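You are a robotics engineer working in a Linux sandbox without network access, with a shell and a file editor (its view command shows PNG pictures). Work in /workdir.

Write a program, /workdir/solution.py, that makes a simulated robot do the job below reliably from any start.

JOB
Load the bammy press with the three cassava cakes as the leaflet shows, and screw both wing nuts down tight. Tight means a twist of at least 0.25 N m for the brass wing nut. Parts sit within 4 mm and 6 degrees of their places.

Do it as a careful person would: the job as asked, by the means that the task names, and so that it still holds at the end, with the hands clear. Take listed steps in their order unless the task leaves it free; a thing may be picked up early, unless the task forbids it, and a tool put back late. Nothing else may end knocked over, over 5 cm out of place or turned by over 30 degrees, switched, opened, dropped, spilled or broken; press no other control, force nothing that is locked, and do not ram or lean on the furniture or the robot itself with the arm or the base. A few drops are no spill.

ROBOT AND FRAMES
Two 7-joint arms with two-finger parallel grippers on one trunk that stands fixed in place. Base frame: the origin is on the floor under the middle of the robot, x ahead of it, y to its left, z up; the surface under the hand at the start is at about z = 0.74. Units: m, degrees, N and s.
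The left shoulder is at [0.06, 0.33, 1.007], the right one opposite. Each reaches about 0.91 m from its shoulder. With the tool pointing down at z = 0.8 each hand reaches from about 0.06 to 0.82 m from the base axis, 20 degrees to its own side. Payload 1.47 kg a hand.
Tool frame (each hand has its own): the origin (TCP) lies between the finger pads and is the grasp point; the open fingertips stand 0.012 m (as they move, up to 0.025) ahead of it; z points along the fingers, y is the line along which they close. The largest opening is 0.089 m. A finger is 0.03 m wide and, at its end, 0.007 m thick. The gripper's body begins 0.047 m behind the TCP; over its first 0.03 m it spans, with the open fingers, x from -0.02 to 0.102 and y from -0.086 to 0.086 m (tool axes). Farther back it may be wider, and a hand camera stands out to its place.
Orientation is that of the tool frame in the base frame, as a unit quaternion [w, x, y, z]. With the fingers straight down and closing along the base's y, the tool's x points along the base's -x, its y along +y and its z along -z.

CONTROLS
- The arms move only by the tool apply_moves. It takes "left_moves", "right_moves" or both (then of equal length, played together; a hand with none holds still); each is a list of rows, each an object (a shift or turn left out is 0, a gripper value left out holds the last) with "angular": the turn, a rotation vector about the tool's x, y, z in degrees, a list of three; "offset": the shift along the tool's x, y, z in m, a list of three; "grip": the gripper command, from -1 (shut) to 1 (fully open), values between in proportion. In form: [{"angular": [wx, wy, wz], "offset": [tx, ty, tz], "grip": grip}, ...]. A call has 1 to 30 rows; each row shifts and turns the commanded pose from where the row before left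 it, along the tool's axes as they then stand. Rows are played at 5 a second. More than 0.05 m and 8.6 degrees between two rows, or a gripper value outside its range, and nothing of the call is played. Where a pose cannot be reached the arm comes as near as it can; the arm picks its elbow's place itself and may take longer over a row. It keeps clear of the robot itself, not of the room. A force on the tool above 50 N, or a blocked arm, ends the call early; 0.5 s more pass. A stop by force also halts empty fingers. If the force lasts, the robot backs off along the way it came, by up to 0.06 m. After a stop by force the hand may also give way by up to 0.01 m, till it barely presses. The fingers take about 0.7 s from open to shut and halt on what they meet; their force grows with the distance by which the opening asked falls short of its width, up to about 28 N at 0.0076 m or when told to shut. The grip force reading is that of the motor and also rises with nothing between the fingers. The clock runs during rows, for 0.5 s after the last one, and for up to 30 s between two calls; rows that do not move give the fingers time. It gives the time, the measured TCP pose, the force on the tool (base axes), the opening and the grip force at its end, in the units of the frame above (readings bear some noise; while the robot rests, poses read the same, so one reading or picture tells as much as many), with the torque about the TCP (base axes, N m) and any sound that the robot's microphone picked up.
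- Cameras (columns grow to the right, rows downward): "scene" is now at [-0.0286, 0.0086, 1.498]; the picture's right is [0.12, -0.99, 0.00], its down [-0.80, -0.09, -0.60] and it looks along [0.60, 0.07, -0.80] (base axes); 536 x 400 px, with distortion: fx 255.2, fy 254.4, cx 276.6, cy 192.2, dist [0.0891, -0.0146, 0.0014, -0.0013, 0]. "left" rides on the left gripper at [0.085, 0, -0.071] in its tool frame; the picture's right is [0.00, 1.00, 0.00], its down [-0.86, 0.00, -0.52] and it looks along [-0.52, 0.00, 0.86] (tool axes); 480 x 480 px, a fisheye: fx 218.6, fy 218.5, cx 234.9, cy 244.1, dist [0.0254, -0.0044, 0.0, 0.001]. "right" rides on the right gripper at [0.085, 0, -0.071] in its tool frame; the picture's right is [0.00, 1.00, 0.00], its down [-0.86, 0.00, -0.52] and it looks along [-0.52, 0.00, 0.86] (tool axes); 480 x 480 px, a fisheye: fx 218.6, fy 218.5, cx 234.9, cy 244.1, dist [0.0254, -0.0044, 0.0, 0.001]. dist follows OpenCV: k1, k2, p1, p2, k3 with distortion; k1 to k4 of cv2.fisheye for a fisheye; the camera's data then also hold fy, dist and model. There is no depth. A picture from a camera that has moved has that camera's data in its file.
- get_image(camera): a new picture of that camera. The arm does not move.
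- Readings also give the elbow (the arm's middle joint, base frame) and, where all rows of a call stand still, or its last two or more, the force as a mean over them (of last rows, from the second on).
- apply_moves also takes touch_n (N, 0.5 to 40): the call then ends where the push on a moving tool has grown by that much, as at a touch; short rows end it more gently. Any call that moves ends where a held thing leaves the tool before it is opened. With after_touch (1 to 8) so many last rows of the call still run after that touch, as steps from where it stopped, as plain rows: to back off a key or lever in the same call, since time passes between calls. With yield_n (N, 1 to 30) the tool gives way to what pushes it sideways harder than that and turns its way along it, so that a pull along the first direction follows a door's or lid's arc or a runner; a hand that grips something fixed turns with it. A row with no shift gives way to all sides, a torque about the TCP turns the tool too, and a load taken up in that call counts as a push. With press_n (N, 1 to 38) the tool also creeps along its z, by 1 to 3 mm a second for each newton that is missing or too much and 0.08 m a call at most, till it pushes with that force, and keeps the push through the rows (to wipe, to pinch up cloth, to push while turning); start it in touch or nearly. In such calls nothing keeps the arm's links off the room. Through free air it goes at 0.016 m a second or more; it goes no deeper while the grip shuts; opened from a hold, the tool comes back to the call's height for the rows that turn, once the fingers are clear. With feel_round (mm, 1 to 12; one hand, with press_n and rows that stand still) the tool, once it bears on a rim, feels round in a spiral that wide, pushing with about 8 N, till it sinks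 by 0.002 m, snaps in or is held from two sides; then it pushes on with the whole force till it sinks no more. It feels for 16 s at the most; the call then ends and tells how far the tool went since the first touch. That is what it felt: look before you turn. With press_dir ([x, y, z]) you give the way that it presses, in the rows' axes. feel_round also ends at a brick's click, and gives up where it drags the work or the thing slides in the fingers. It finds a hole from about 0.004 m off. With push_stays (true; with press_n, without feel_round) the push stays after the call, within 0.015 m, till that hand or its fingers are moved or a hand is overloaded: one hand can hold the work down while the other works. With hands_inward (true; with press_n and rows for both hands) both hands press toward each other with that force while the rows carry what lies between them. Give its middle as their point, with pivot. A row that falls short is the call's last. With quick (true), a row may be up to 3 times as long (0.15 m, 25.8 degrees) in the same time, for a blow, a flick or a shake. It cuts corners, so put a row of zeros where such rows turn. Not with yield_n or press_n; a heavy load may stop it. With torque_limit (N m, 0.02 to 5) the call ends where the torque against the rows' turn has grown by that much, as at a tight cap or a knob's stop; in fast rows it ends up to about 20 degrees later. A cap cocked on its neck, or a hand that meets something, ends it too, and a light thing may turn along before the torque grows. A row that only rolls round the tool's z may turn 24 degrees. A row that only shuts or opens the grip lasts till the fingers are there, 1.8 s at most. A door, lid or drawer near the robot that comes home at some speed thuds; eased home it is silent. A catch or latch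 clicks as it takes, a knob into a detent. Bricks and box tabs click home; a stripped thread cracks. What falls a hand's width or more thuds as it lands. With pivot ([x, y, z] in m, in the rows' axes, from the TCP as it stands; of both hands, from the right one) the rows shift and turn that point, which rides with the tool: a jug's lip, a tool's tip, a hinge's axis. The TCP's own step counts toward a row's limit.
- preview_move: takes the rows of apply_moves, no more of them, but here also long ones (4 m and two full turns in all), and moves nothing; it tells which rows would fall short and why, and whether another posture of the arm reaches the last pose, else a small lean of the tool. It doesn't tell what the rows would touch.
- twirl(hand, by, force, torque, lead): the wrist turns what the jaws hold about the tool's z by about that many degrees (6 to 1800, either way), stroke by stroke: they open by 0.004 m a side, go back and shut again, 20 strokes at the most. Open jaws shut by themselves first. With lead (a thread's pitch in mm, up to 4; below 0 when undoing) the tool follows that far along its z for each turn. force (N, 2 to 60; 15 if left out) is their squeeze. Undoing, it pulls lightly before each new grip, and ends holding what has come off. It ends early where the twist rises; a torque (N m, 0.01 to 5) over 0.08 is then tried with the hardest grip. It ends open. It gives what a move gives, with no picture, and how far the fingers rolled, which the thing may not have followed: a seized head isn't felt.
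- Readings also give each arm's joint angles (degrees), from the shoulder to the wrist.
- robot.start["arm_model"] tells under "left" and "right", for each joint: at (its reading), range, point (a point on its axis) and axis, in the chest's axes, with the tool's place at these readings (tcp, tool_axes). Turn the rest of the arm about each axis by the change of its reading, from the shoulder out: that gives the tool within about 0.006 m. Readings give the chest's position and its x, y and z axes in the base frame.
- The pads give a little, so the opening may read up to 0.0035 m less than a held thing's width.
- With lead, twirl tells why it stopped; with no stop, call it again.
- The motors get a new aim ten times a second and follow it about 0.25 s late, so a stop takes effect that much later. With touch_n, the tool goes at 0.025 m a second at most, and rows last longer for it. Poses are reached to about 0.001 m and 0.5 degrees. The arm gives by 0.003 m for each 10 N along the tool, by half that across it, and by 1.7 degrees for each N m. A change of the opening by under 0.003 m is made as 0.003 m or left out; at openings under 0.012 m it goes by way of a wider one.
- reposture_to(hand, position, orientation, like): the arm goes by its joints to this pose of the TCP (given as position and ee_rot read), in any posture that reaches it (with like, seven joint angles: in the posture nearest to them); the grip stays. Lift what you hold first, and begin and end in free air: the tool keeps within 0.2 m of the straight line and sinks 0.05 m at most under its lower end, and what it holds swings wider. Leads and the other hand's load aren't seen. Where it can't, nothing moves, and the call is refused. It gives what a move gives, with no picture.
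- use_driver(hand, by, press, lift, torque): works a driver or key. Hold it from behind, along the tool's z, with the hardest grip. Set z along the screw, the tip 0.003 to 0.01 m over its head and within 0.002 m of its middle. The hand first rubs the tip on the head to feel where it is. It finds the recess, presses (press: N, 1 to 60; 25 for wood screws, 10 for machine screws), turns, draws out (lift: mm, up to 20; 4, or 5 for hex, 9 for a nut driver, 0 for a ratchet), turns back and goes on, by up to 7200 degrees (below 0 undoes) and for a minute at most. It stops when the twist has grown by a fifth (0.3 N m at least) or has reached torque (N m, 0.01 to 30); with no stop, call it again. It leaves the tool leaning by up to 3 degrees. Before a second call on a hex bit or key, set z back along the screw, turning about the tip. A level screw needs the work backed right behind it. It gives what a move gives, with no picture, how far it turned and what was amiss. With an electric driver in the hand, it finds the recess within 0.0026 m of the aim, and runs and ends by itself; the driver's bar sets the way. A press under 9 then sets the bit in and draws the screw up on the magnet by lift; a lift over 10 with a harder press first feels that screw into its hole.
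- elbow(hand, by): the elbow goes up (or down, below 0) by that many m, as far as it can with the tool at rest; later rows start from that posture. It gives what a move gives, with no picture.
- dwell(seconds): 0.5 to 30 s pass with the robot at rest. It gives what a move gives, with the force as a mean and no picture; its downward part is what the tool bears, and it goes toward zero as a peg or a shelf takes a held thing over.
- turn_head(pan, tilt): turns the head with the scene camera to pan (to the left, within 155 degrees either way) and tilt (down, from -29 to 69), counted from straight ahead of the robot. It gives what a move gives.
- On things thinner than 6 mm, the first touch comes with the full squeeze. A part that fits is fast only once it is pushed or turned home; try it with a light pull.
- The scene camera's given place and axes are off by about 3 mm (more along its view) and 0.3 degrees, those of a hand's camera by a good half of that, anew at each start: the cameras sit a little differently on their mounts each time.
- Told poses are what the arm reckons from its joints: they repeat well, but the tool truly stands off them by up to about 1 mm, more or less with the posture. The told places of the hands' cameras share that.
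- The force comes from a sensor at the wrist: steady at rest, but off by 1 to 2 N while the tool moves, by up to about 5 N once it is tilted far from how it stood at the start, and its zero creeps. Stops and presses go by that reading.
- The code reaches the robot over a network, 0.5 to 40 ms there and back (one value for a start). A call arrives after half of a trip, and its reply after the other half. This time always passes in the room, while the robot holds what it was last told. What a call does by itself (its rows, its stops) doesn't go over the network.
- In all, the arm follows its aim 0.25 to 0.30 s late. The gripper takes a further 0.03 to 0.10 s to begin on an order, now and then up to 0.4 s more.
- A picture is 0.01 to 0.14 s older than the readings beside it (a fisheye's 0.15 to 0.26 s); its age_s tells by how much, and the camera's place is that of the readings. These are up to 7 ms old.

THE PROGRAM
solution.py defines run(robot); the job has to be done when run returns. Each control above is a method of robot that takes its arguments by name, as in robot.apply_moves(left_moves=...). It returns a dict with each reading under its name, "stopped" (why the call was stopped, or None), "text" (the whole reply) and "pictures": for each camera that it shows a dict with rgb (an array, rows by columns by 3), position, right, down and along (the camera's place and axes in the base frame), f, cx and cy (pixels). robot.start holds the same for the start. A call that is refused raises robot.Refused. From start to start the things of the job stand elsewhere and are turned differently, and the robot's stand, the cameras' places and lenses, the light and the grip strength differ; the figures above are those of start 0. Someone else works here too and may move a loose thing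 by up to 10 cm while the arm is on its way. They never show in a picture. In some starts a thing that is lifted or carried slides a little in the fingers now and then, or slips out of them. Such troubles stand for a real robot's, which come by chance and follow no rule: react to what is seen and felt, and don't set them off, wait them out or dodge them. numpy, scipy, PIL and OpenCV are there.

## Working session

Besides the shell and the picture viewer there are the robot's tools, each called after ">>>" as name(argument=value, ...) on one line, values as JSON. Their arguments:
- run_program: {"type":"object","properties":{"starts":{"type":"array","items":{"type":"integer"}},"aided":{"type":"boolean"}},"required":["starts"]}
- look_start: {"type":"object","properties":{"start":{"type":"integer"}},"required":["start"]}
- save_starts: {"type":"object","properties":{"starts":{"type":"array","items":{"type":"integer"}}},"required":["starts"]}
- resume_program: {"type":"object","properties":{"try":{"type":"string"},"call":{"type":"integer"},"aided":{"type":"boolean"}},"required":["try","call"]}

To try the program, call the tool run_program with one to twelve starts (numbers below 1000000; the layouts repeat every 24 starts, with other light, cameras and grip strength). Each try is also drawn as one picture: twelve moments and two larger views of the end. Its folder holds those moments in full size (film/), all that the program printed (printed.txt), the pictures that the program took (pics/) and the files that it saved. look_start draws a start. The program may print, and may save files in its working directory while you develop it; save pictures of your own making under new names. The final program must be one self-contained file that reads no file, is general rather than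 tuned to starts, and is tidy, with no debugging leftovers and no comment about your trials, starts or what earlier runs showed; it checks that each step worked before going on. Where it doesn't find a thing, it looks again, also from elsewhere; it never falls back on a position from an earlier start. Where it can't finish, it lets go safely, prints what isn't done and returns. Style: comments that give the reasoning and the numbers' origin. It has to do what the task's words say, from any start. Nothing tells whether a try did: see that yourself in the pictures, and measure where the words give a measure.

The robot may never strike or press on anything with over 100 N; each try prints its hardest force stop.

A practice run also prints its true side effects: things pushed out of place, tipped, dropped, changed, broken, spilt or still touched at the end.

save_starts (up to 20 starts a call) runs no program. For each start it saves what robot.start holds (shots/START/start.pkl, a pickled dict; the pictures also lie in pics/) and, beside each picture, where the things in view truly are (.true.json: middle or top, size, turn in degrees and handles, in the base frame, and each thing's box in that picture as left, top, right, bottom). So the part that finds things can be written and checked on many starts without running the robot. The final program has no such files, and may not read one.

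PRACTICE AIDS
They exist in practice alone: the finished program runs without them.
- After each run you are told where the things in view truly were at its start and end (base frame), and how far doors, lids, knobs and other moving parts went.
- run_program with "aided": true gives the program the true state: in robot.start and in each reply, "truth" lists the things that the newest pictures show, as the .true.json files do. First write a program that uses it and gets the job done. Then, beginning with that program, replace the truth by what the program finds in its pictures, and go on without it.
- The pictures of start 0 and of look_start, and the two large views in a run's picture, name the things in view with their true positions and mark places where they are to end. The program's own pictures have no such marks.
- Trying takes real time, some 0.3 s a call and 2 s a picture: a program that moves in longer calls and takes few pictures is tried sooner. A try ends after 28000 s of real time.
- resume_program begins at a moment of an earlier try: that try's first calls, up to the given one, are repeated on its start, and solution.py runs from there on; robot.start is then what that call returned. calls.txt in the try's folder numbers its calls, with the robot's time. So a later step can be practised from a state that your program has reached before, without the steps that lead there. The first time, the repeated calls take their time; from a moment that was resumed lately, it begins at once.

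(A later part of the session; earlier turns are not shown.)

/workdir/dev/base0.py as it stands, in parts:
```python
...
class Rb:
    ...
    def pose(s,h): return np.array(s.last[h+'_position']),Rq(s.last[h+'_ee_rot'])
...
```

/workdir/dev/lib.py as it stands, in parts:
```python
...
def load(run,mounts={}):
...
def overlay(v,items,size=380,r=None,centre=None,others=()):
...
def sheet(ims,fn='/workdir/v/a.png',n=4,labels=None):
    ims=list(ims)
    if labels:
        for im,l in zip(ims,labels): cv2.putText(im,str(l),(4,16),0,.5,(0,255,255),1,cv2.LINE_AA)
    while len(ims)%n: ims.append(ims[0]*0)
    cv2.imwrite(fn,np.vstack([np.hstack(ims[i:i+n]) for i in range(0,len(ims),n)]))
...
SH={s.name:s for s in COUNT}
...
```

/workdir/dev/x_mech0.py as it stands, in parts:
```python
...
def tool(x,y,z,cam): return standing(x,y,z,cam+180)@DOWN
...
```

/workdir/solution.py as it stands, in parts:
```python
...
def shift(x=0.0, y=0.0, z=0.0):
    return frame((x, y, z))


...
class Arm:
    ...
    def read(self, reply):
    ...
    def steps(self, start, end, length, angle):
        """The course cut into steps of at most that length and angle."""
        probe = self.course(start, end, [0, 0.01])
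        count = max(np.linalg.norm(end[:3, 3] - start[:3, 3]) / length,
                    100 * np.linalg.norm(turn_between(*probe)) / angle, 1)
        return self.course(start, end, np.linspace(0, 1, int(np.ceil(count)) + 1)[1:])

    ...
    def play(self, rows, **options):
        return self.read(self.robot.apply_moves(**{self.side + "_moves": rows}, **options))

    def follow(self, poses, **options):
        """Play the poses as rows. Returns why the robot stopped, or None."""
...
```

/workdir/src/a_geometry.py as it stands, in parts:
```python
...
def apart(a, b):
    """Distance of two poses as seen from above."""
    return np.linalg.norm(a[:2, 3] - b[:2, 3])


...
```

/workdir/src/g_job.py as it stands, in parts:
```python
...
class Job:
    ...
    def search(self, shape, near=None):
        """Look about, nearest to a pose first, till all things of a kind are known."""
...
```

>>> run_program(starts=[28,34,43], aided=true)

```text
start 28: the program ran to its end; ended at 877 s after 629 calls; force stops 0; side effects: none; picture: runs/014_start28/film.png
truly, at the start (base frame, m): drip pan middle [0.539, 0.564, 0.749], turned -88.0 degrees; pierced ring middle [0.641, 0.674, 0.759], turned 144.0 degrees; cassava cake middle [0.496, 0.249, 0.751], turned 28.0 degrees; wooden plunger middle [0.413, 0.189, 0.763], turned 96.0 degrees; pierced ring middle [0.64, 0.522, 0.759], turned -5.0 degrees; cassava cake middle [0.45, -0.246, 0.751], turned -79.0 degrees; wooden plunger middle [0.651, -0.271, 0.763], turned 100.0 degrees; pierced ring middle [0.739, 0.408, 0.759], turned -150.0 degrees; cassava cake middle [0.667, -0.073, 0.751], turned 133.0 degrees; wooden plunger middle [0.802, 0.006, 0.763], turned -40.0 degrees; press bar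 middle [0.822, 0.527, 0.751], turned -90.0 degrees; brass wing nut middle [0.341, 0.332, 0.752], turned 170.0 degrees; brass wing nut middle [0.697, 0.165, 0.752], turned -101.0 degrees; cassava board middle [0.538, -0.115, 0.746], turned -90.0 degrees
truly, at the end (base frame, m): drip pan middle [0.588, 0.22, 0.779], turned -90.0 degrees; pierced ring middle [0.589, 0.22, 0.793], turned 74.0 degrees; wooden plunger middle [0.589, 0.297, 0.819], turned 151.0 degrees; pierced ring middle [0.589, 0.296, 0.793], turned -170.0 degrees; wooden plunger middle [0.589, 0.145, 0.819], turned -26.0 degrees; pierced ring middle [0.587, 0.145, 0.793], turned 0.0 degrees; wooden plunger middle [0.589, 0.221, 0.819], turned 16.0 degrees; press bar middle [0.588, 0.22, 0.853], turned -90.0 degrees; brass wing nut middle [0.588, 0.368, 0.876], turned -107.0 degrees; brass wing nut middle [0.588, 0.072, 0.876], turned -116.0 degrees
Trying again: the left arm did not get where it was sent (stopped in row 17 (left hand): the held thing left the tool; the commanded pose is now the measured one).
Trying again: the ring is not where it was.
Trying again: the plunger is not where it was.
The press is loaded and both wing nuts are tight.
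real time 934 pictures 99

start 34: the program ran to its end; ended at 901 s after 644 calls; force stops 3, the hardest at 58 N; side effects: none; picture: runs/014_start34/film.png
truly, at the start (base frame, m): drip pan middle [0.461, 0.3, 0.749], turned 78.0 degrees; pierced ring middle [0.872, 0.451, 0.759], turned 62.0 degrees; cassava cake middle [0.64, -0.044, 0.76], turned -153.0 degrees; wooden plunger middle [0.747, -0.177, 0.763], turned 105.0 degrees; pierced ring middle [0.707, 0.521, 0.759], turned 63.0 degrees; cassava cake middle [0.774, -0.091, 0.751], turned 91.0 degrees; wooden plunger middle [0.514, 0.101, 0.763], turned 12.0 degrees; pierced ring middle [0.53, 0.513, 0.759], turned -173.0 degrees; cassava cake middle [0.538, 0.012, 0.751], turned -125.0 degrees; wooden plunger middle [0.669, -0.371, 0.763], turned 66.0 degrees; press bar middle [0.769, 0.195, 0.751], turned 87.0 degrees; brass wing nut middle [0.682, 0.411, 0.752], turned -138.0 degrees; brass wing nut middle [0.865, -0.148, 0.752], turned -158.0 degrees; cassava board middle [0.591, -0.178, 0.746], turned -97.0 degrees
truly, at the end (base frame, m): drip pan middle [0.638, 0.17, 0.779], turned 90.0 degrees; pierced ring middle [0.637, 0.095, 0.793], turned 106.0 degrees; cassava cake middle [0.641, -0.042, 0.759], turned -164.0 degrees; wooden plunger middle [0.747, -0.177, 0.763], turned 105.0 degrees; pierced ring middle [0.638, 0.245, 0.793], turned -118.0 degrees; cassava cake middle [0.774, -0.091, 0.751], turned 91.0 degrees; wooden plunger middle [0.514, 0.101, 0.763], turned 12.0 degrees; pierced ring middle [0.637, 0.17, 0.793], turned 146.0 degrees; cassava cake middle [0.639, 0.246, 0.785], turned -63.0 degrees; wooden plunger middle [0.669, -0.371, 0.763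], turned 66.0 degrees; press bar middle [0.769, 0.195, 0.751], turned 87.0 degrees; brass wing nut middle [0.682, 0.411, 0.752], turned -138.0 degrees; brass wing nut middle [0.865, -0.148, 0.752], turned -158.0 degrees
Trying again: the ring is not where it was.
Trying again: the left arm did not get where it was sent (stopped in row 5 (left hand): the held thing left the tool; the commanded pose is now the measured one).
Trying again: the left arm did not get where it was sent (stopped in row 17 (left hand): the force on the tool passed its limit at 52 N (the readings are from after the stop); the commanded pose is now the measured one).
Trying again: the cake does not measure the same twice.
Trying again: the cake did not come up with the hand.
Trying again: the right arm did not get where it was sent (stopped in row 3 (right hand): the held thing left the tool; the commanded pose is now the measured one).
Trying again: the cake does not measure the same twice.
Trying again: the left arm did not get where it was sent (stopped in row 14 (left hand): the force on the tool passed its limit at 58 N (the readings are from after the stop); the commanded pose is now the measured one).
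Trying again: the cake does not measure the same twice.
Trying again: the cake does not measure the same twice.
Trying again: the cake did not come up with the hand.
Trying again: the cake does not measure the same twice.
Trying again: the left arm did not get where it was sent (stopped in row 13 (left hand): the force on the tool passed its limit at 58 N (the readings are from after the stop); the commanded pose is now the measured one).
Trying again: the cake does not measure the same twice.
Not finished, as no cake could be put in its place. Still to be put in: cake, cake, plunger, plunger, plunger, bar, nut, nut.
real time 860 pictures 137

start 43: the program ran to its end; ended at 542 s after 405 calls; force stops 0; side effects: none; picture: runs/014_start43/film.png
truly, at the start (base frame, m): drip pan middle [0.408, 0.337, 0.749], turned 57.0 degrees; pierced ring middle [0.623, 0.408, 0.759], turned 151.0 degrees; cassava cake middle [0.414, -0.129, 0.763], turned -147.0 degrees; wooden plunger middle [0.619, -0.204, 0.763], turned -179.0 degrees; pierced ring middle [0.756, 0.414, 0.759], turned 63.0 degrees; cassava cake middle [0.742, -0.356, 0.751], turned 89.0 degrees; wooden plunger middle [0.745, -0.248, 0.763], turned 126.0 degrees; pierced ring middle [0.671, 0.319, 0.759], turned 88.0 degrees; cassava cake middle [0.386, 0.001, 0.751], turned -131.0 degrees; wooden plunger middle [0.902, -0.213, 0.763], turned -106.0 degrees; press bar middle [0.718, 0.07, 0.751], turned -90.0 degrees; brass wing nut middle [0.67, 0.052, 0.752], turned -74.0 degrees; brass wing nut middle [0.697, -0.169, 0.752], turned 104.0 degrees; cassava board middle [0.422, -0.168, 0.746], turned -96.0 degrees
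truly, at the end (base frame, m): drip pan middle [0.588, 0.069, 0.779], turned 90.0 degrees; pierced ring middle [0.588, 0.146, 0.793], turned -13.0 degrees; cassava cake middle [0.587, 0.069, 0.785], turned -142.0 degrees; wooden plunger middle [0.619, -0.204, 0.763], turned -179.0 degrees; pierced ring middle [0.587, -0.007, 0.793], turned -148.0 degrees; cassava cake middle [0.587, -0.008, 0.785], turned 122.0 degrees; wooden plunger middle [0.745, -0.248, 0.763], turned 126.0 degrees; pierced ring middle [0.588, 0.069, 0.793], turned 73.0 degrees; cassava cake middle [0.588, 0.147, 0.785], turned -13.0 degrees; wooden plunger middle [0.462, 0.088, 0.763], turned -106.0 degrees; press bar middle [0.718, 0.07, 0.751], turned -90.0 degrees; brass wing nut middle [0.67, 0.052, 0.752], turned -74.0 degrees; brass wing nut middle [0.697, -0.169, 0.752], turned 104.0 degrees; cassava board middle [0.422, -0.168, 0.746], turned -96.0 degrees; leaflet middle [0.866, 0.08, 0.873], turned -84.0 degrees
Trying again: the right arm did not get where it was sent (stopped in row 1 (right hand): the held thing left the tool; the commanded pose is now the measured one).
Trying again: the cake has slipped out.
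Trying again: the cake has slipped out.
Trying again: the cake did not come up with the hand.
Trying again: the cake did not come up with the hand.
Trying again: the right arm did not get where it was sent (stopped in row 3 (right hand): the held thing left the tool; the commanded pose is now the measured one).
Trying again: the right arm did not get where it was sent (None).
Trying again: the right arm did not get where it was sent (None).
Trying again: the right arm did not get where it was sent (None).
Trying again: the right arm did not get where it was sent (None).
Trying again: the right arm did not get where it was sent (None).
Trying again: the right arm did not get where it was sent (None).
Trying again: the right arm did not get where it was sent (None).
Trying again: the right arm did not get where it was sent (None).
Trying again: the right arm did not get where it was sent (None).
Trying again: the right arm did not get where it was sent (None).
Trying again: the right arm did not get where it was sent (None).
Not finished, as no plunger could be put in its place. Still to be put in: plunger, plunger, plunger, bar, nut, nut.
The arm could not be parked: the right arm did not get where it was sent (None).
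real time 526 pictures 83
```

```bash
cd /workdir; cat > dev/sum.py <<'E'
import sys,re
# compact view of a debug file
for run in sys.argv[1:]:
    print('#####',run); out=[]; n=0
    for l in open(f'/workdir/runs/{run}/debug.txt'):
        l=l.strip(); w=l.split()
        if not w or w[0] in('world','over','down','shut','measure','align','calibrated','seated','STOPPED'): continue
        if w[0]=='pic': n=w[1]
        elif w[0]=='==': out.append('\n'+f'p{n} '+re.sub(r' lean 0| cost 0\.\d|square|\s+0\.74| \d+\.\d+$','',l[3:]))
        elif w[0]=='measured':
            m=re.search(r'lean (\d+).*err (\S+) (\S+) (\S+) .*tilt (\d+)',l)
            if m and (float(w[1])<.65 or max(abs(float(m[i])) for i in(2,3,4))>3 or m[1]!='0' or m[5]!='0'): out.append(f'm{w[1]}({m[2]},{m[3]},{m[4]};{m[1]}/{m[5]})')
            elif not m and float(w[1])<.65: out.append(f'm{w[1]}')
        elif w[0]=='held':
            v=[float(x) for x in w[3:6]+w[7:10]]; t=[float(x) for x in w[12:15]] if 'true-thought' in l else [0]
            if float(w[1])<.6 or max(map(abs,v[:3]))>2 or max(map(abs,t))>3.5 or max(map(abs,v[3:]))>3: out.append(f'h{w[1]}({",".join(w[3:6])};{",".join(w[7:10])}'+(f' T{",".join(w[12:15])};{w[16]}' if len(t)>1 else '')+')')
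        elif w[0] in('lowered','pressed','pulled'): m=re.search(r'err \S+ \S+ (\S+)',l); out.append({'lowered':'z','pressed':'P','pulled':'U'}[w[0]]+m[1])
        elif w[0]=='set': out.append('setdown')
        elif w[0]=='seated?':
            x=[float(v) for v in re.findall(r'-?\d+\.\d*(?:e-?\d+)?',l)]
            out.append('?%.2f(%.1f,%.1f)'%tuple(x[:3])+(' free%.2f z%.1f l%.0f'%(x[5],x[8],x[9]) if x[5]>x[0]+.08 else ''))
        elif w[0]=='stroke': out.append('s'+('!'+w[1] if 'stopped' in l else ''))
        elif w[0]=='tighten': out.append('T'+l.split(' T ')[1].split()[2])
        else: out.append('<'+re.sub(r'did not get where it was sent|stopped in row|; the commanded.*|TROUBLE|\(\w+ hand\): the','',l)[:90]+'>')
    print(re.sub(r'(T-?0\.0\d )+','T.. ',re.sub(r'(?<= )(s )+','s.. ',' '.join(out))))
E
python dev/sum.py 014_start28 014_start34 014_start43 | cut -c1-620
```

```text
##### 014_start28
<odd plunger level 0.58 odd 0.70 0 deg> 
p15 pan [0.54 0.56] left  z-0.2 ?0.87(0.1,0.1) free0.99 z0.5 l0 
p20 ring [0.64 0.67] left  <!!  the left arm  ( 17  held thing left the tool> h0.09(2.5,0.0,0.6;-0.0,3.2,-0.0 T49.0,-21.2,28.1;0) <found ring [0.53 0.49 0.76] lean 0> 
p26 ring [0.64 0.52] left  <gone ring [0.64 0.52 0.76] 0.10 3> <found ring [0.64 0.58 0.76] lean 0> <!!  the ring is not where it was> 
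p28 ring [0.64 0.58] left  z0.4 ?0.89(0.4,-0.1) 
p33 ring [0.53 0.49] left  z0.6 ?0.94(0.0,-0.7) 
p38 ring [0.74 0.41] left  h0.53(-2.4,0.7,1.2;-0.5,-2.5,0.0 T2.2,-0.4,-0.1;0) z0.2 ?0.86(1.1,-0.7) 
p43 cake [0.5  0.25] left  h0.48(-0.1,0.3,0.2;-0.1,-0.4,0.0 T0.3,-0.2,-0.2;0) h0.37(0.9,-0.0,-0.2;0.0,1.6,0.0 T-0.1,0.4,0.3;0) z0.6 ?0.80(-0.4,-1.4) 
p48 cake [ 0.45 -0.25] left  h0.50(-0.3,0.1,-0.2;-0.0,-1.5,0.0 T0.6,-0.9,0.5;0) z0.4 ?0.84(-0.1,-0.2) 
p53 cake [ 0.67 -0.07] right  h0.53(-1.7,-0.2,0.1;0.1,-1.5,-0.0 T-0.1,1.0,-0.5;0) h0.45(-2.5,-0.1,-0.9;0.0,-0.7,-0.0 T-1.0,-0.9,0.7;0) z0.4 ?0.71(-1.5,0.8) 
p58 plunger [0.41 0.19] left  h0.34(1.5,0.1,-1.1;-0.1,-0.9,0.0 T1.7,-0.7,-0.4;0) z1.7 ?0.68(-0.8,-1.1) free0.85 z-2.4 l2 
p63 plunger [0.8  0.01] right  lean 36 cost 3.2 setdown 
p66 plunger [0.47 0.18] left  h0.33(1.1,0.2,-1.1;-0.2,-1.5,0.0 T1.5,-0.1,-0.4;0) z0.8 ?0.83(-1.2,-0.6) 
p71 plunger [ 0.65 -0.27] right  m0.81(-3.1,1.1,-0.2;0/0) h0.23(0.5,0.3,-0.5;-0.2,-0.0,-0.0 T2.8,0.5,14.4;1) setdown 
p74 plunger [0.47 0.1] left  <gone plunger [0.47 0.1  0.76] 0.77 10> <found plunger [0.48 0.09 0.76] lean 0> <!!  the plunger is not where it was> 
p75 plunger [0.48 0.09] left  h0.58(-1.8,0.4,-0.1;-0.4,-1.8,-0.0 T-1.0,-0.6,-0.4;0) z1.9 ?0.91(1.5,-0.4) 
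p80 bar [0.82 0.53] left  lean 27 cost 6.1 h0.62(-1.9,-0.5,-2.3;-0.1,-2.2,-1.9 T-0.9,-2.9,1.7;8) setdown 
p83 bar [0.72 0.38] left  h0.62(-0.8,0.2,0.5;-0.2,-4.3,-0.3 T-0.4,-0.3,0.9;0) z0.7 ?0.65(0.3,-0.1) 
p88 nut [0.34 0.33] left  z3.5 P3.6 U3.6 s.. s!12 T.. T0.13 T0.51 
p92 nut [0.7  0.16] left  h0.81(2.1,0.5,-2.3;-0.3,-0.4,0.6 T1.0,-0.0,-0.7;0) z8.6 P8.5 U8.6 z8.9 P8.9 U9.4 z4.0 P3.9 U4.0 s.. s!11 T.. T0.10 T.. T0.22 T0.27 T0.18 T0.23 T0.38 T0.36 T0.46
##### 014_start34
<searching press [ 0.33 -0.08  0.94]> <found board [ 0.59 -0.18  0.75] lean 0> <found cake [0.54 0.01 0.75] lean 0> <searching press [ 0.33 -0.3   0.94]> <searching press [ 0.33 -0.52  0.94]> <searching press [ 0.52 -0.08  0.94]> <found plunger [ 0.67 -0.37  0.76] lean 0> <found plunger [0.52 0.1  0.76] lean 0> <found plunger [ 0.75 -0.18  0.76] lean 0> <odd cake level 0.47 odd 1.00 7 deg> <found cake [ 0.64 -0.05  0.76] lean 7> <searching press [ 0.52 -0.3   0.94]> <searching press [ 0.52 -0.52  0.94]> <searching press [ 0.72 -0.08  0.94]> <found bar [0.77 0.19 0.75] lean 0> <found leaflet [1.03 0.13 0.87] lean 
p28 pan [0.46 0.3] left  z-0.9 ?1.00(0.4,-0.1) 
p33 ring [0.71 0.52] left  z-0.1 ?0.86(-1.4,0.0) 
p38 ring [0.53 0.51] left  <gone ring [0.53 0.51 0.76] 0.07 6> <found ring [0.55 0.57 0.76] lean 0> <!!  the ring is not where it was> 
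p40 ring [0.55 0.57] left  h0.75(1.0,0.7,5.6;-0.7,-0.7,0.0 T1.5,-0.2,5.8;0) z0.5 ?0.96(-0.6,0.2) 
p45 ring [0.87 0.45] left  lean 36 cost 3.4 m1.00(-3.1,-1.0,-0.0;0/0) h0.56(0.9,-0.2,-2.9;0.2,2.2,0.1 T1.9,-1.5,1.7;0) setdown 
p48 ring [0.5  0.19] left  <!!  the left arm  ( 5  held thing left the tool> h0.07(2.4,-0.0,0.6;0.1,3.1,0.0 T40.5,-20.1,27.2;0) <found ring [0.49 0.18 0.76] lean 0> 
p54 ring [0.49 0.18] left  z0.6 ?0.76(-0.1,0.7) 
p59 cake [0.54 0.01] left  h0.42(0.5,0.0,-0.7;-0.0,1.5,0.0 T0.5,1.2,0.3;0) h0.43(2.9,-0.1,-0.8;0.0,2.8,0.0 T-0.2,0.1,-0.3;0) z0.0 ?0.86(0.4,-0.7) 
p64 cake [ 0.64 -0.04  0.75] left  lean 7 cost 1.1 <odd cake level 0.84 odd 1.00 16 deg> m1.00(-2.1,-1.9,-3.1;16/27) <odd cake level 0.51 odd 0.85 10 deg> m0.85(-1.6,-1.4,0.1;10/27) <odd cake level 0.43 odd 0.88 6 deg> m0.88(-1.3,-1.0,1.2;6/27) <odd cake level 0.40 odd 0.86 17 deg> m0.86(-0.9,0.1,2.1;17/27) <!!  the left arm  ( 17  force on the tool passed its limit at 52 N (the readings are from > <odd cake level 0.65 odd 1.00 25 deg> <found cake [ 0.64 -0.04  0.76] lean 25> 
p70 cake [ 0.64 -0.05  0.75] right  lean 2 cost 1.6 <odd cake level 0.72 odd 1.00 27 deg> m1.00(-1.0,-3.6,-3.8;27/27) <odd cake level 0.57 odd 0.85 29 deg> m0.85(-0.6,0.3,1.7;29/27) <odd cake level 0.39 odd 0.89 30 deg> m0.89(-0.0,-0.8,1.0;30/27) <odd cake level 0.49 odd 0.86 32 deg> m0.86(-0.2,-0.9,0.7;32/27) <!!  the cake does not measure the same twice> <odd cake level 0.60 odd 1.00 26 deg> <found cake [ 0.64 -0.04  0.76] lean 26> 
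p76 cake [ 0.64 -0.05  0.75] right  lean 5 cost 1.0 <odd cake level 0.84 odd 0.97 31 deg> m0.97(-2.0,-4.3,-4.3;31/27) <odd cake level 0.61 odd 0.82 31 deg> m0.82(-0.7,-0.8,0.6;31/27) <odd cake level 0.45 odd 0.98 29 deg> m0.98(-0.7,-0.3,0.9;29/27) <odd cake level 0.43 odd 0.97 29 deg> m0.97(-0.9,0.1,1.6;29/27) h0.29(0.5,0.0,-1.6;-0.0,-0.5,0.0 T-0.3,1.8,1.6;27) <!!  the cake did not come up with the hand> h0.29(0.6,0.0,-1.3;-0.0,-0.2,0.0 T-0.3,1.9,1.6;27) <odd cake level 0.64 odd 1.00 25 deg> <found cake [ 0.64 -0.04  0.76] lean 25> 
p84 cake [ 0.64 -0.05  0.75] right  lean 4 <odd cake level 0.82 odd 0.95 28 deg> m0.95(-2.9,-2.9,-3.8;28/26) <odd cake level 0.57 odd 0.87 29 deg> m0.87(-1.0,0.9,2.2;29/26) <odd cake level 0.43 odd 0.94 28 deg> m0.94(-1.2,1.3,2.3;28/26) <!!  the right arm  ( 3  held thing left the tool> h0.11(2.2,0.0,0.7;-0.0,0.9,-0.0 T1.4,2.5,22.6;26) <found cake [ 0.64 -0.04  0.75] lean 0> 
p90 cake [ 0.64 -0.04] left  cost 1.8 <odd cake level 0.80 odd 0.98 19 deg> m0.98(-2.7,-3.0,-4.3;19/26) <odd cake level 0.60 odd 0.82 32 deg> m0.82(-1.9,-1.9,-0.5;32/26) <odd cake level 0.47 odd 0.93 48 deg> m0.93(-1.3,-1.1,2.2;48/26) <odd cake level 0.52 odd 0.88 44 deg> m0.88(-1.5,-1.9,1.0;44/26) <!!  the cake does not measure the same twice> <found cake [ 0.64 -0.04  0.75] lean 0> 
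p96 cake [ 0.64 -0.04] left  cost 2.0 <odd cake level 0.74 odd 1.00 29 deg> m1.00(-3.7,-4.3,-5.5;29/26) <odd cake level 0.53 odd 0.79 27 deg> m0.79(-3.5,-4.4,-5.3;27/26) <odd cake level 0.48 odd 0.94 33 deg> m0.94(-1.2,-1.3,0.5;33/26) <!!  the left arm  ( 14  force on the tool passed its limit at 58 N (the readings are from > <found cake [ 0.64 -0.04  0.75] lean 0> 
p101 cake [ 0.64 -0.04] left  cost 2.0 m0.88(-4.3,-4.3,-8.0;0/26) <odd cake level 0.62 odd 0.85 32 deg> m0.85(-3.9,-2.8,-2.2;32/26) <odd cake level 0.56 odd 0.83 28 deg> m0.83(-1.6,-1.4,-0.0;28/26) <odd cake level 0.42 odd 0.84 18 deg> m0.84(-1.5,-1.4,-0.0;18/26) <!!  the cake does not measure the same twice> <found cake [ 0.64 -0.04  0.75] lean 0> 
p107 cake [ 0.64 -0.04] left  cost 1.9 <odd cake level 0.76 odd 0.98 30 deg> m0.98(-3.9,-3.0,-2.7;30/26) <odd cake level 0.46 odd 0.91 17 deg> m0.91(-2.4,-1.7,-1.2;17/26) <odd cake level 0.37 odd 0.93 18 deg> m0.93(-2.2,-1.4,-0.8;18/26) <odd cake level 0.51 odd 0.96 28 deg> m0.96(-1.6,-0.1,0.8;28/26) <!!  the cake does not measure the same twice> <found cake [ 0.64 -0.04  0.75] lean 0> 
p113 cake [ 0.64 -0.04] left  cost 2.0 m0.88(-4.4,-4.2,-8.0;0/26) <odd cake level 0.66 odd 0.86 22 deg> m0.86(-2.4,-2.8,-2.0;22/26) <odd cake level 0.32 odd 0.80 26 deg> m0.80(-1.7,-0.2,0.9;26/26) <odd cake level 0.36 odd 0.87 26 deg> m0.87(-1.7,-0.0,0.6;26/26) h0.21(-0.4,0.0,-1.0;-0.0,-0.3,0.0 T0.8,0.6,0.8;25) <!!  the cake did not come up with the hand> h0.27(-0.7,-0.0,-0.8;0.0,-0.4,0.0 T0.8,0.6,0.8;25) <found cake [ 0.64 -0.04  0.75] lean 0> 
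p121 cake [ 0.64 -0.04] left  cost 1.9 m0.94(-4.2,-3.4,-8.0;0/24) <odd cake level 0.67 odd 0.88 29 deg> m0.88(-3.6,-2.0,-2.4;29/24) <odd cake level 0.45 odd 0.74 29 deg> m0.74(-3.8,-2.5,-2.6;29/24) <odd cake level 0.48 odd 0.86 13 deg> m0.86(-3.4,-1.2,-2.6;13/24) <!!  the cake does not measure the same twice> <found cake [ 0.64 -0.04  0.75] lean 0> 
p127 cake [ 0.64 -0.04] left  cost 1.9 m0.98(-4.3,-3.9,-8.0;0/24) <odd cake level 0.67 odd 0.84 17 deg> m0.84(-2.5,-1.6,-2.3;17/24) <odd cake level 0.39 odd 0.86 15 deg> m0.86(-2.0,-1.6,-1.4;15/24) <!!  the left arm  ( 13  force on the tool passed its limit at 58 N (the readings are from > <found cake [ 0.64 -0.04  0.75] lean 0> 
p132 cake [ 0.64 -0.04] left  cost 1.9 m0.96(-4.2,-3.6,-8.0;0/24) <odd cake level 0.70 odd 0.84 31 deg> m0.84(-3.6,-2.5,-2.4;31/24) <odd cake level 0.44 odd 0.77 23 deg> m0.77(-2.6,-2.0,-1.8;23/24) <odd cake level 0.45 odd 0.83 35 deg> m0.83(-2.7,-0.0,1.2;35/24) <!!  the cake does not measure the same twice>
##### 014_start43

p15 pan [0.41 0.34] left  z-1.0 ?1.00(-0.2,0.0) 
p20 ring [0.62 0.41] left  z3.0 ?0.97(0.2,-0.0) 
p25 ring [0.67 0.32] left  z0.8 ?0.93(-0.2,-0.8) 
p30 ring [0.75 0.41] left  lean 12 cost 1.2 setdown 
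p33 ring [0.69 0.31] left  h0.54(-3.1,-0.7,1.2;0.4,-1.5,-0.0 T0.3,-0.8,1.1;0) z0.8 ?0.76(-0.9,0.3) 
p38 cake [0.38 0.] right  h0.35(0.0,0.0,-0.0;-0.0,-1.0,0.0 T0.8,-0.9,0.1;0) h0.36(-1.1,0.0,0.4;-0.0,-1.9,0.0 T1.2,0.8,0.3;1) z0.4 ?0.86(0.7,0.6) 
p43 cake [ 0.41 -0.13  0.75] right  <!!  the right arm  ( 1  held thing left the tool> h0.30(2.0,-0.1,2.1;0.0,-0.9,-0.0 T0.8,0.4,6.6;0) <found cake [ 0.41 -0.13  0.76] lean 0> 
p48 cake [ 0.41 -0.13  0.75] right  h0.31(1.8,-0.0,-0.5;-0.0,1.6,0.0 T-0.1,-0.2,-0.0;0) h0.29(0.3,0.1,-1.1;-0.0,1.3,0.0 T-0.4,0.1,0.4;0) <!!  the cake has slipped out> h0.31(0.3,0.1,-1.1;-0.0,1.3,0.0 T-0.4,0.1,0.4;0) h0.25(0.9,-0.1,-1.5;0.0,1.9,-0.0 T-1.0,-0.3,-0.1;0) <!!  the cake has slipped out> h0.29(1.0,-0.0,-1.6;0.0,1.9,-0.0 T-1.0,-0.3,-0.1;0) ?0.67(0.1,2.1) free0.86 z1.8 l5 
p57 cake [ -0.36] right  h0.21(3.5,0.0,0.9;-0.0,1.6,0.0 T0.6,-0.9,25.6;0) <!!  the cake did not come up with the hand> h0.21(3.8,0.0,0.6;-0.0,2.0,0.0 T0.6,-0.9,25.6;0) <odd cake level 0.50 odd 0.81 23 deg> <found cake [ 0.74 -0.35  0.75] lean 23> 
p63 cake [ -0.36] right  lean 23 cost 3.3 <odd cake level 0.84 odd 0.94 5 deg> h0.00(0.1,0.0,-0.0;-0.0,0.1,0.0 T-69.8,10.4,24.9;0) <!!  the cake did not come up with the hand> h0.00(0.2,0.0,0.0;-0.0,0.0,-0.0 T-69.8,10.4,24.8;0) <found cake [ 0.72 -0.42  0.75] lean 0> 
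p69 cake [ 0.72 -0.42] right  m0.60(-0.7,2.4,-0.0;0/0) <!!  the right arm  ( 3  held thing left the tool> h0.23(4.3,-0.1,1.2;0.0,2.1,-0.0 T-2.2,2.1,19.1;0) <found cake [ 0.72 -0.42  0.75] lean 0> 
p74 cake [ 0.72 -0.42] right  m0.66(-0.3,4.3,-0.0;0/0) m0.76(-0.8,4.3,-0.0;0/0) h0.37(2.6,-0.1,-1.6;0.0,3.5,0.0 T-2.8,2.4,-0.2;0) h0.40(2.6,0.0,-2.4;-0.0,4.5,0.0 T-3.7,1.5,0.1;1) z0.2 ?0.67(-0.6,-0.5) free0.77 z-2.4 l3 
p79 plunger [ 0.9  -0.21] right  lean 48 cost 4.9 setdown 
p82 plunger [0.46 0.09] left  <!!  the right arm  (None)> <!!  the right arm  (None)> <!!  the right arm  (None)> <!!  the right arm  (None)> <!!  the right arm  (None)> <!!  the right arm  (None)> <!!  the right arm  (None)> <!!  the right arm  (None)> <!!  the right arm  (None)> <!!  the right arm  (None)> <!!  the right arm  (None)>
```

```bash
cd /workdir; for r in 014_start43 014_start28 014_start34 013_start26; do echo $r; awk '/^==/{c=($2=="cake")} c&&/shut|held /' runs/$r/debug.txt | grep -v "STOPPED\|TROUBLE" | sed -E 's/seen-thought.*true-thought/T/; s/ err.*//; s/F .* T [-0-9. ]*$//' | cut -c1-100 | head -24; done; grep -n "STOPPED" runs/014_start43/debug.txt | cut -c1-160
```

```text
014_start43
   shut #185 t 260 w 42.8 sq 3.0 
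   held 0.35 T 0.8 -0.9 0.1 tilt 0 w 42.8 sq 3.3
   held 0.36 T 1.2 0.8 0.3 tilt 1 w 42.8 sq 3.0
   shut #210 t 294 w 43.1 sq 0.1 
   held 0.30 T 0.8 0.4 6.6 tilt 0 w 44.8 sq 7.0
   shut #237 t 325 w 42.8 sq 2.7 
   held 0.31 T -0.1 -0.2 -0.0 tilt 0 w 42.8 sq 2.5
   held 0.29 T -0.4 0.1 0.4 tilt 0 w 42.8 sq 2.6
   held 0.31 T -0.4 0.1 0.4 tilt 0 w 42.8 sq 2.2
   held 0.25 T -1.0 -0.3 -0.1 tilt 0 w 42.8 sq 2.1
   held 0.29 T -1.0 -0.3 -0.1 tilt 0 w 42.8 sq 2.2
   shut #275 t 372 w 44.5 sq 0.1 
   held 0.21 T 0.6 -0.9 25.6 tilt 0 w 42.3 sq 0.0
   held 0.21 T 0.6 -0.9 25.6 tilt 0 w 42.3 sq 0.1
   shut #304 t 409 w 42.3 sq 0.0 
   held 0.00 T -69.8 10.4 24.9 tilt 0 w 42.3 sq 0.1
   held 0.00 T -69.8 10.4 24.8 tilt 0 w 42.3 sq 0.1
   shut #333 t 446 w 42.3 sq 5.7 
   held 0.23 T -2.2 2.1 19.1 tilt 0 w 42.0 sq 0.1
   shut #360 t 479 w 42.8 sq 2.5 
   held 0.37 T -2.8 2.4 -0.2 tilt 0 w 42.8 sq 2.4
   held 0.40 T -3.7 1.5 0.1 tilt 1 w 42.8 sq 2.2
014_start28
   shut #203 t 284 w 42.0 sq 4.2 
   held 0.48 T 0.3 -0.2 -0.2 tilt 0 w 42.0 sq 3.8
   held 0.37 T -0.1 0.4 0.3 tilt 0 w 42.0 sq 3.9
   shut #227 t 314 w 43.5 sq 2.9 
   held 0.50 T 0.6 -0.9 0.5 tilt 0 w 43.2 sq 3.0
   held 0.64 T -0.6 -0.6 1.5 tilt 0 w 43.2 sq 3.9
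   shut #253 t 349 w 43.2 sq 2.6 
   held 0.53 T -0.1 1.0 -0.5 tilt 0 w 43.2 sq 2.7
   held 0.45 T -1.0 -0.9 0.7 tilt 0 w 43.2 sq 2.7
014_start34
   shut #291 t 403 w 42.5 sq 3.0 
   held 0.42 T 0.5 1.2 0.3 tilt 0 w 42.1 sq 3.0
   held 0.43 T -0.2 0.1 -0.3 tilt 0 w 42.1 sq 3.4
   shut #379 t 521 w 43.7 sq 3.0 
   held 0.29 T -0.3 1.8 1.6 tilt 27 w 43.3 sq 3.2
   held 0.29 T -0.3 1.9 1.6 tilt 27 w 43.3 sq 2.5
   shut #411 t 560 w 42.5 sq 5.7 
   held 0.11 T 1.4 2.5 22.6 tilt 26 w 42.1 sq 0.1
   shut #554 t 775 w 42.9 sq 2.4 
   held 0.21 T 0.8 0.6 0.8 tilt 25 w 42.9 sq 2.1
   held 0.27 T 0.8 0.6 0.8 tilt 25 w 42.9 sq 2.1
013_start26
   shut #208 t 270 w 44.9 sq 1.6 
   held 0.43 T -2.4 1.0 -0.1 tilt 0 w 44.9
   shut #228 t 299 w 44.9 sq 0.7 
   held 0.56 T -1.0 0.4 -0.5 tilt 0 w 44.9
   held 0.66 T -0.5 0.6 0.3 tilt 1 w 44.9
   shut #253 t 329 w 43.2 sq 16.9 
   shut #270 t 347 w 44.9 sq 2.6 
   held 0.58 T 0.5 3.2 -0.0 tilt 0 w 44.4
   held 0.55 T -0.7 -1.7 0.2 tilt 1 w 44.4
   shut #294 t 376 w 44.9 sq 1.4 
   held 0.67 T -1.7 -0.8 -1.3 tilt 0 w 44.9
   held 0.64 T -0.8 -2.3 -1.4 tilt 0 w 44.9
127:   STOPPED apply_moves #211 stopped in row 1 (right hand): the held thing left the tool; the commanded pose is now the measured one
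167:   STOPPED apply_moves #274 stopped in row 1 (right hand): the held thing left the tool; the commanded pose is now the measured one
205:   STOPPED apply_moves #334 stopped in row 3 (right hand): the held thing left the tool; the commanded pose is now the measured one
```

```bash
cd /workdir; tail -28 runs/014_start43/debug.txt | cut -c1-200 | head -18; ls runs/014_start43; sed -n 385,396p runs/014_start43/calls.txt | cut -c1-260
```

```text
   over #368 t 491 w 42.8 sq 2.4 F 1.0 0.0 0.1 T -0.02 0.14 0.00 err 0.7 0.5 -0.1 | 0.1 0.1 0.0  
   lowered #369 t 493 w 42.8 sq 2.7 F 0.2 1.0 2.5 T 0.02 0.11 -0.01 err -0.0 0.9 0.2 | 0.0 0.2 0.0  
      pic 79 advance right #373 t=496
   align 1.00 134 [ 0.22 -3.52]
   seated? 0.67 off [-0.57 -0.45 -0.  ] 0.0 free 0.77 [-2.21 -1.08 -2.39] lean 3.1
   seated cake 586.4 -8.1 785.0 yaw 89.7 lean 0 | err -0.6 -0.1 0.0 yaw 122 tilt 0
== plunger [ 0.9  -0.21  0.74] right  lean 48 cost 4.9 496.1
      pic 80 approach right #378 t=503
   measured 0.79 plunger 900.8 -211.7 762.8 yaw -0.3 lean 0 | err -1.2 1.3 -0.2 yaw -106 tilt 0
      pic 81 approach right #382 t=507
   measured 0.87 plunger 900.3 -212.0 762.8 yaw -0.3 lean 0 | err -1.7 1.0 -0.2 yaw -106 tilt 0
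   down #384 t 512 w 40.3 sq 0.1 F 0.8 -0.6 0.1 T 0.06 0.09 0.05 err -1.4 0.1 0.1 | -0.0 -0.2 -0.2  
   shut #385 t 513 w 23.5 sq 19.8 F 0.9 -0.5 -0.3 T 0.06 0.09 0.05 err -1.6 -0.0 -0.3 | 0.1 -0.3 -0.2  
      pic 82 take right #388 t=515
   held 1.00 seen-thought -0.1 -0.2 -0.4 | 0.1 0.0 0.1 | true-thought 1.2 1.2 0.3 tilt 0 w 23.5 sq 20.6
   set down #391 t 527 w 23.5 sq 19.8 F 0.6 -0.9 0.1 T 0.09 0.04 0.07 err -0.0 -0.0 0.6 | 0.2 -0.2 -0.1 stopped in row 10 (right hand): the force on the t 
== plunger [0.46 0.09 0.74] left square lean 0 cost 0.0 245.9
!! TROUBLE the right arm did not get where it was sent (None)
calls.txt
debug.txt
film
film.png
log.pkl
pics
printed.txt
solution.py
385 512.9 s apply_moves
386 514.0 s apply_moves
387 515.0 s dwell
388 515.0 s get_image
389 521.9 s apply_moves
390 524.2 s apply_moves
391 526.7 s apply_moves
392 527.6 s apply_moves
393 528.7 s apply_moves
394 531.1 s apply_moves
395 532.0 s apply_moves
396 533.0 s apply_moves
```

```bash
cd /workdir; sed -n 160,172p runs/014_start43/debug.txt | cut -c1-170; cat > dev/x_cake.py <<'E'

def run(robot):
    arm=Arm.__new__(Arm); arm.robot=robot; arm.side='right'; arm.sign=-1; arm.bias=np.eye(4); arm.shoulder=np.array([.06,-.33,1.007]); arm.read(robot.start)
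    base=arm.pose.copy(); f=open('debug.txt','w')
    g=lambda w: 2*w/88.7-1
    def rd(): return '%.1f/%.1f%s'%(arm.opening*1e3,arm.squeeze,'!'*bool(arm.reply['stopped']))
    def watch(n):
        o=[]
        for _ in range(n): arm.read(robot.dwell(seconds=.5)); o.append(rd())
        return ' '.join(o)
    for name,seq in [('42',[[42]]),('42',[[42]]),('42',[[42]]),('52,42',[[52],[42]]),('52,48,45,42',[[52],[48],[45],[42]]),('52,48,45,42',[[52],[48],[45],[42]]),('ramp',[[54,51,48,45,42]]),('ramp',[[54,51,48,45,42]]),('44',[[44]]),('44',[[44]]),('52,44',[[52],[44]]),('52,46,43',[[52],[46],[43]]),('52,46,43',[[52],[46],[43]])]:
        o=[]
        for ws in seq: arm.play([{'grip':g(w)} for w in ws]); o.append(rd())
        o.append('| '+watch(4))
        arm.follow(arm.steps(arm.pose,shift(z=.012)@base,.006,3)); o.append('| up '+rd()+' '+watch(3))
        t=[t for t in robot.get_image(camera='right')['truth'] if 'cake' in t['name']]; t=min(t,key=lambda t:np.linalg.norm(t['centre']-arm.pose[:3,3]))
        o.append('cake '+str(np.round((np.array(t['centre'])-base[:3,3])*1e3,1)))
        arm.follow(arm.steps(arm.pose,base,.004,3)); arm.play([{'grip':g(66)}]); arm.play([{'grip':g(66)}]); watch(2)
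        print(name,' '.join(o),file=f,flush=True)
E
cat src/[a-e]_*.py dev/x_cake.py > solution.py
```

```text
   seated cake 585.4 69.4 785.0 yaw 89.7 lean 0 | err -1.6 0.4 0.0 yaw -142 tilt 0
== cake [ 0.74 -0.36  0.74] right square lean 0 cost 0.2 353.9
      pic 58 approach right #267 t=360
   measured 0.84 cake 741.7 -356.3 751.0 yaw 0.1 lean 0 | err -0.3 -0.3 0.0 yaw 89 tilt 0
      pic 59 approach right #271 t=364
   measured 0.87 cake 741.8 -356.5 751.0 yaw 0.5 lean 0 | err -0.2 -0.5 0.0 yaw 89 tilt 0
   down #273 t 369 w 66.4 sq 0.0 F 0.1 -0.2 0.5 T 0.02 0.02 0.00 err 0.6 -0.7 0.0 | -0.0 -0.3 -0.3  
   STOPPED apply_moves #274 stopped in row 1 (right hand): the held thing left the tool; the commanded pose is now the measured one
   shut #275 t 372 w 44.5 sq 0.1 F 0.4 -0.3 0.3 T 0.03 0.07 -0.01 err 0.5 -0.8 -1.2 | -0.0 -0.3 -0.3  
      pic 60 take right #278 t=374
   held 0.21 seen-thought 3.5 0.0 0.9 | -0.0 1.6 0.0 | true-thought 0.6 -0.9 25.6 tilt 0 w 42.3 sq 0.0
!! TROUBLE the cake did not come up with the hand
      pic 61 recover right #280 t=376
```

>>> resume_program(try="014_start43", call=273, aided=true)

```text
start 43: the program ran to its end; ended at 565 s after 207 calls; force stops 0; side effects: none; picture: runs/015_start43/film.png
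truly, at the start (base frame, m): drip pan middle [0.408, 0.337, 0.749], turned 57.0 degrees; pierced ring middle [0.623, 0.408, 0.759], turned 151.0 degrees; cassava cake middle [0.414, -0.129, 0.763], turned -147.0 degrees; wooden plunger middle [0.619, -0.204, 0.763], turned -179.0 degrees; pierced ring middle [0.756, 0.414, 0.759], turned 63.0 degrees; cassava cake middle [0.742, -0.356, 0.751], turned 89.0 degrees; wooden plunger middle [0.745, -0.248, 0.763], turned 126.0 degrees; pierced ring middle [0.671, 0.319, 0.759], turned 88.0 degrees; cassava cake middle [0.386, 0.001, 0.751], turned -131.0 degrees; wooden plunger middle [0.902, -0.213, 0.763], turned -106.0 degrees; press bar middle [0.718, 0.07, 0.751], turned -90.0 degrees; brass wing nut middle [0.67, 0.052, 0.752], turned -74.0 degrees; brass wing nut middle [0.697, -0.169, 0.752], turned 104.0 degrees; cassava board middle [0.422, -0.168, 0.746], turned -96.0 degrees
truly, at the end (base frame, m): drip pan middle [0.588, 0.069, 0.779], turned 90.0 degrees; pierced ring middle [0.588, 0.146, 0.793], turned -13.0 degrees; cassava cake middle [0.587, 0.069, 0.785], turned -142.0 degrees; wooden plunger middle [0.619, -0.204, 0.763], turned -179.0 degrees; pierced ring middle [0.587, -0.006, 0.793], turned -147.0 degrees; cassava cake middle [0.743, -0.356, 0.751], turned 87.0 degrees; wooden plunger middle [0.745, -0.248, 0.763], turned 126.0 degrees; pierced ring middle [0.588, 0.069, 0.793], turned 73.0 degrees; cassava cake middle [0.588, 0.148, 0.785], turned -13.0 degrees; wooden plunger middle [0.902, -0.213, 0.763], turned -106.0 degrees; press bar middle [0.718, 0.07, 0.751], turned -90.0 degrees; brass wing nut middle [0.67, 0.052, 0.752], turned -74.0 degrees; brass wing nut middle [0.697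, -0.169, 0.752], turned 104.0 degrees; cassava root middle [1.02, -0.43, 0.759], turned -78.0 degrees; cassava root middle [1.086, -0.46, 0.759], turned -96.0 degrees; cassava board middle [0.422, -0.168, 0.746], turned -96.0 degrees
```

```bash
cd /workdir; ls runs | tail -2; cat runs/015*/debug.txt
```

```text
014_start43
015_start43
42 45.1/0.7! | 40.3/0.0 42.8/3.3 43.1/5.2 49.6/2.1 | up 42.3/2.3 42.3/1.2 42.3/1.9 42.3/1.3 cake [-0.3  1.1 -6.6]
42 44.8/4.5! | 45.1/4.3 51.5/0.1 43.1/0.1 42.3/2.3 | up 42.3/1.8 42.3/1.3 42.3/2.1 42.3/1.8 cake [-0.3  0.1 -6.6]
42 41.7/3.7 | 41.2/2.7 41.7/3.1 41.7/2.6 41.2/3.3 | up 41.2/2.8 41.2/3.3 41.2/3.4 41.2/3.0 cake [-0.3  1.1 -7.6]
52,42 52.1/0.0 44.0/2.9! | 42.3/1.7 42.3/2.1 42.3/1.4 42.3/1.4 | up 42.3/2.1 42.3/2.0 42.3/2.2 42.3/1.7 cake [ 0.7  1.1 -7.6]
52,48,45,42 52.1/0.1 47.9/0.1 44.5/1.2 42.3/2.2 | 42.3/2.1 42.3/2.0 42.3/1.9 42.3/0.7 | up 42.3/2.0 42.3/1.7 42.3/1.5 42.3/1.8 cake [ 0.7  1.1 -8.6]
52,48,45,42 52.4/0.1 48.4/0.0 44.5/0.9 42.3/2.2 | 42.3/2.2 42.3/1.8 42.3/1.5 42.3/1.9 | up 42.3/1.6 42.3/1.8 42.3/2.2 42.3/2.3 cake [-0.3  0.1 -8.6]
ramp 45.1/1.5! | 45.1/0.0 42.8/1.9 42.8/2.1 42.8/1.5 | up 42.8/1.7 42.8/2.2 42.8/1.3 42.8/1.0 cake [-0.3  1.1 -7.6]
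ramp 38.4/11.5 | 42.8/3.5 43.7/3.0 42.8/1.2 42.8/1.9 | up 42.8/2.0 42.8/1.2 42.8/1.6 42.8/1.4 cake [ 0.7  1.1 -6.6]
44 44.5/1.3 | 44.5/1.4 44.5/1.0 44.5/0.8 44.5/1.7 | up 44.5/0.9 44.5/0.7 44.5/0.4 44.5/0.9 cake [ 0.7  1.1 -7.6]
44 44.5/2.2 | 44.0/1.3 44.0/1.3 44.0/1.2 44.0/1.7 | up 44.0/0.6 44.0/1.0 44.0/1.0 44.0/0.7 cake [-0.3  0.1 -7.6]
52,44 52.1/0.0 44.5/1.3 | 44.5/1.4 44.5/0.9 44.5/1.3 44.5/1.0 | up 44.5/0.9 44.5/1.0 44.5/1.0 44.5/0.9 cake [-0.3  0.1 -8.6]
52,46,43 52.4/0.1 46.8/0.9 42.0/3.2 | 42.0/2.5 42.0/1.8 42.0/2.3 42.0/1.7 | up 42.0/2.0 42.0/1.9 42.0/2.2 42.0/2.3 cake [-0.3  0.1 -7.6]
52,46,43 51.5/0.1 46.5/1.1 44.0/1.5! | 44.5/1.4 44.8/3.7 43.7/1.2 43.7/0.8 | up 43.7/0.9 43.7/0.7 43.7/1.3 43.7/0.8 cake [ 0.7  0.1 -6.6]
```

```bash
cd /workdir; cat > dev/show.py <<'E'
exec(open('/workdir/dev/lib.py').read())
# show.py shape run:pic ... : crops round the thing as the program thought
name=sys.argv[1]; ims=[]; lab=[]; L={}
for a in sys.argv[2:]:
    run,ns=a.split(':'); V=L.setdefault(run,None) or load(run); L[run]=V
    for n in map(int,ns.split(',')):
        v=V[n]; sh=SH[name]
        if 'held' in v.log: pose=v.tool@v.log['held'][1]; sh=sh.held
        else: pose=min([p for k,p,f in V[min(n+1,len(V)-1)].log['world']+v.log['world'] if k==name],key=lambda p:apart(p,v.tool))
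        oth=[(SH[k],p) for k,p,f in v.log['world'] if k!=name]
        ims.append(overlay(v,[(sh,pose)],size=340,others=oth if 'held' not in v.log else ())); lab.append(f"{run[4:]} {n} {v.log['tag']}")
sheet(ims,labels=lab)
E
python dev/show.py cake 014_start43:41,42,51,52 014_start28:46,47,56,57
```

```text
(no output)
```

View /workdir/v/a.png

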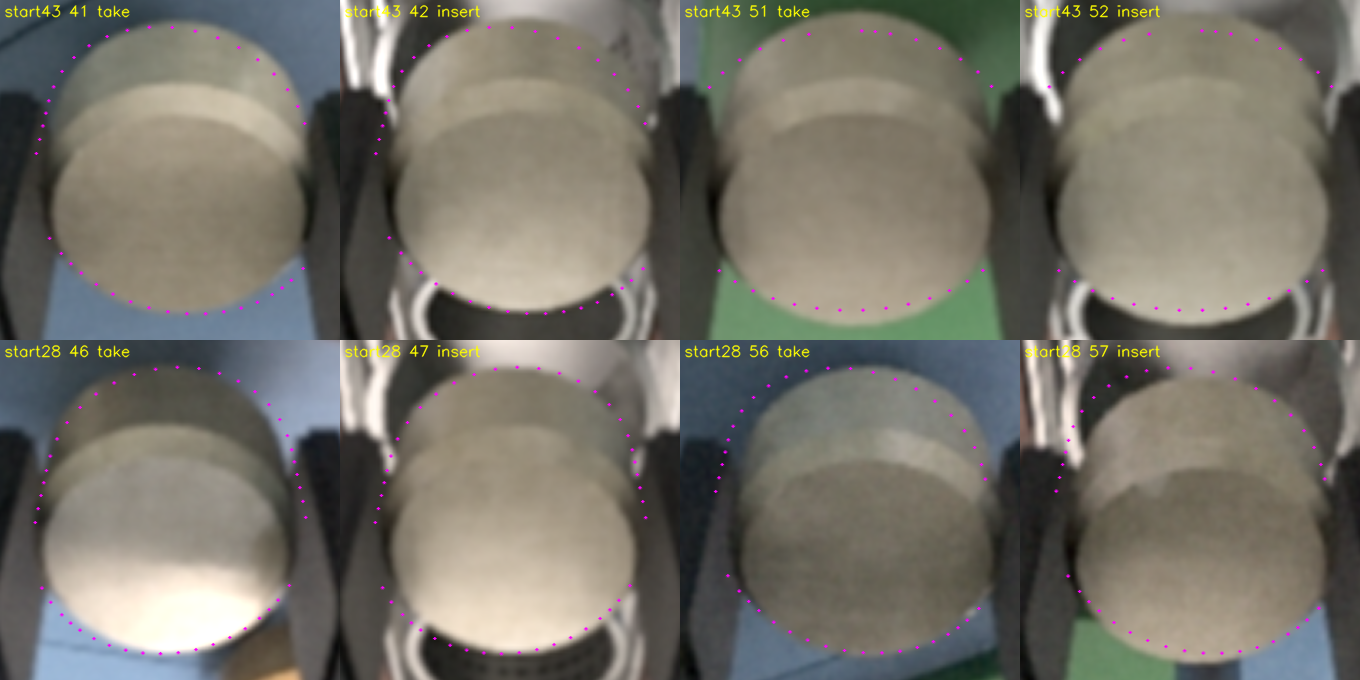

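```bash
cd /workdir; python dev/show.py cake 014_start43:43,49,55,79 014_start34:65,66,67,68,69,70,71,72; grep -n "pic 6[5-9]\|pic 7[0-2]\|STOPPED\|measured" runs/014_start34/debug.txt | sed -n 19,34p | cut -c1-150
```

```text
187:      pic 65 approach left #308 t=424
189:   measured 1.00 cake 637.9 -45.9 756.9 yaw -0.7 lean 16 | err -2.1 -1.9 -3.1 yaw -153 tilt 27
190:      pic 66 approach left #311 t=427
192:   measured 0.85 cake 638.4 -45.4 760.1 yaw 0.4 lean 10 | err -1.6 -1.4 0.1 yaw -153 tilt 27
193:      pic 67 approach left #315 t=431
195:   measured 0.88 cake 638.7 -45.0 761.2 yaw -0.1 lean 6 | err -1.3 -1.0 1.2 yaw -153 tilt 27
196:      pic 68 approach left #319 t=436
198:   measured 0.86 cake 639.1 -43.9 762.1 yaw -131.3 lean 17 | err -0.9 0.1 2.1 yaw -153 tilt 27
199:   STOPPED apply_moves #320 stopped in row 17 (left hand): the force on the tool passed its limit at 52 N (the readings are from after the stop); 
200:!! TROUBLE the left arm did not get where it was sent (stopped in row 17 (left hand): the force on the tool passed its limit at 52 N (the readings
201:      pic 69 find left #326 t=448
205:      pic 70 find left #331 t=457
208:      pic 71 approach right #337 t=467
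210:   measured 1.00 cake 639.0 -47.6 756.2 yaw 119.2 lean 27 | err -1.0 -3.6 -3.8 yaw -153 tilt 27
211:      pic 72 approach right #341 t=471
213:   measured 0.85 cake 639.4 -43.7 761.7 yaw 122.2 lean 29 | err -0.6 0.3 1.7 yaw -153 tilt 27
```

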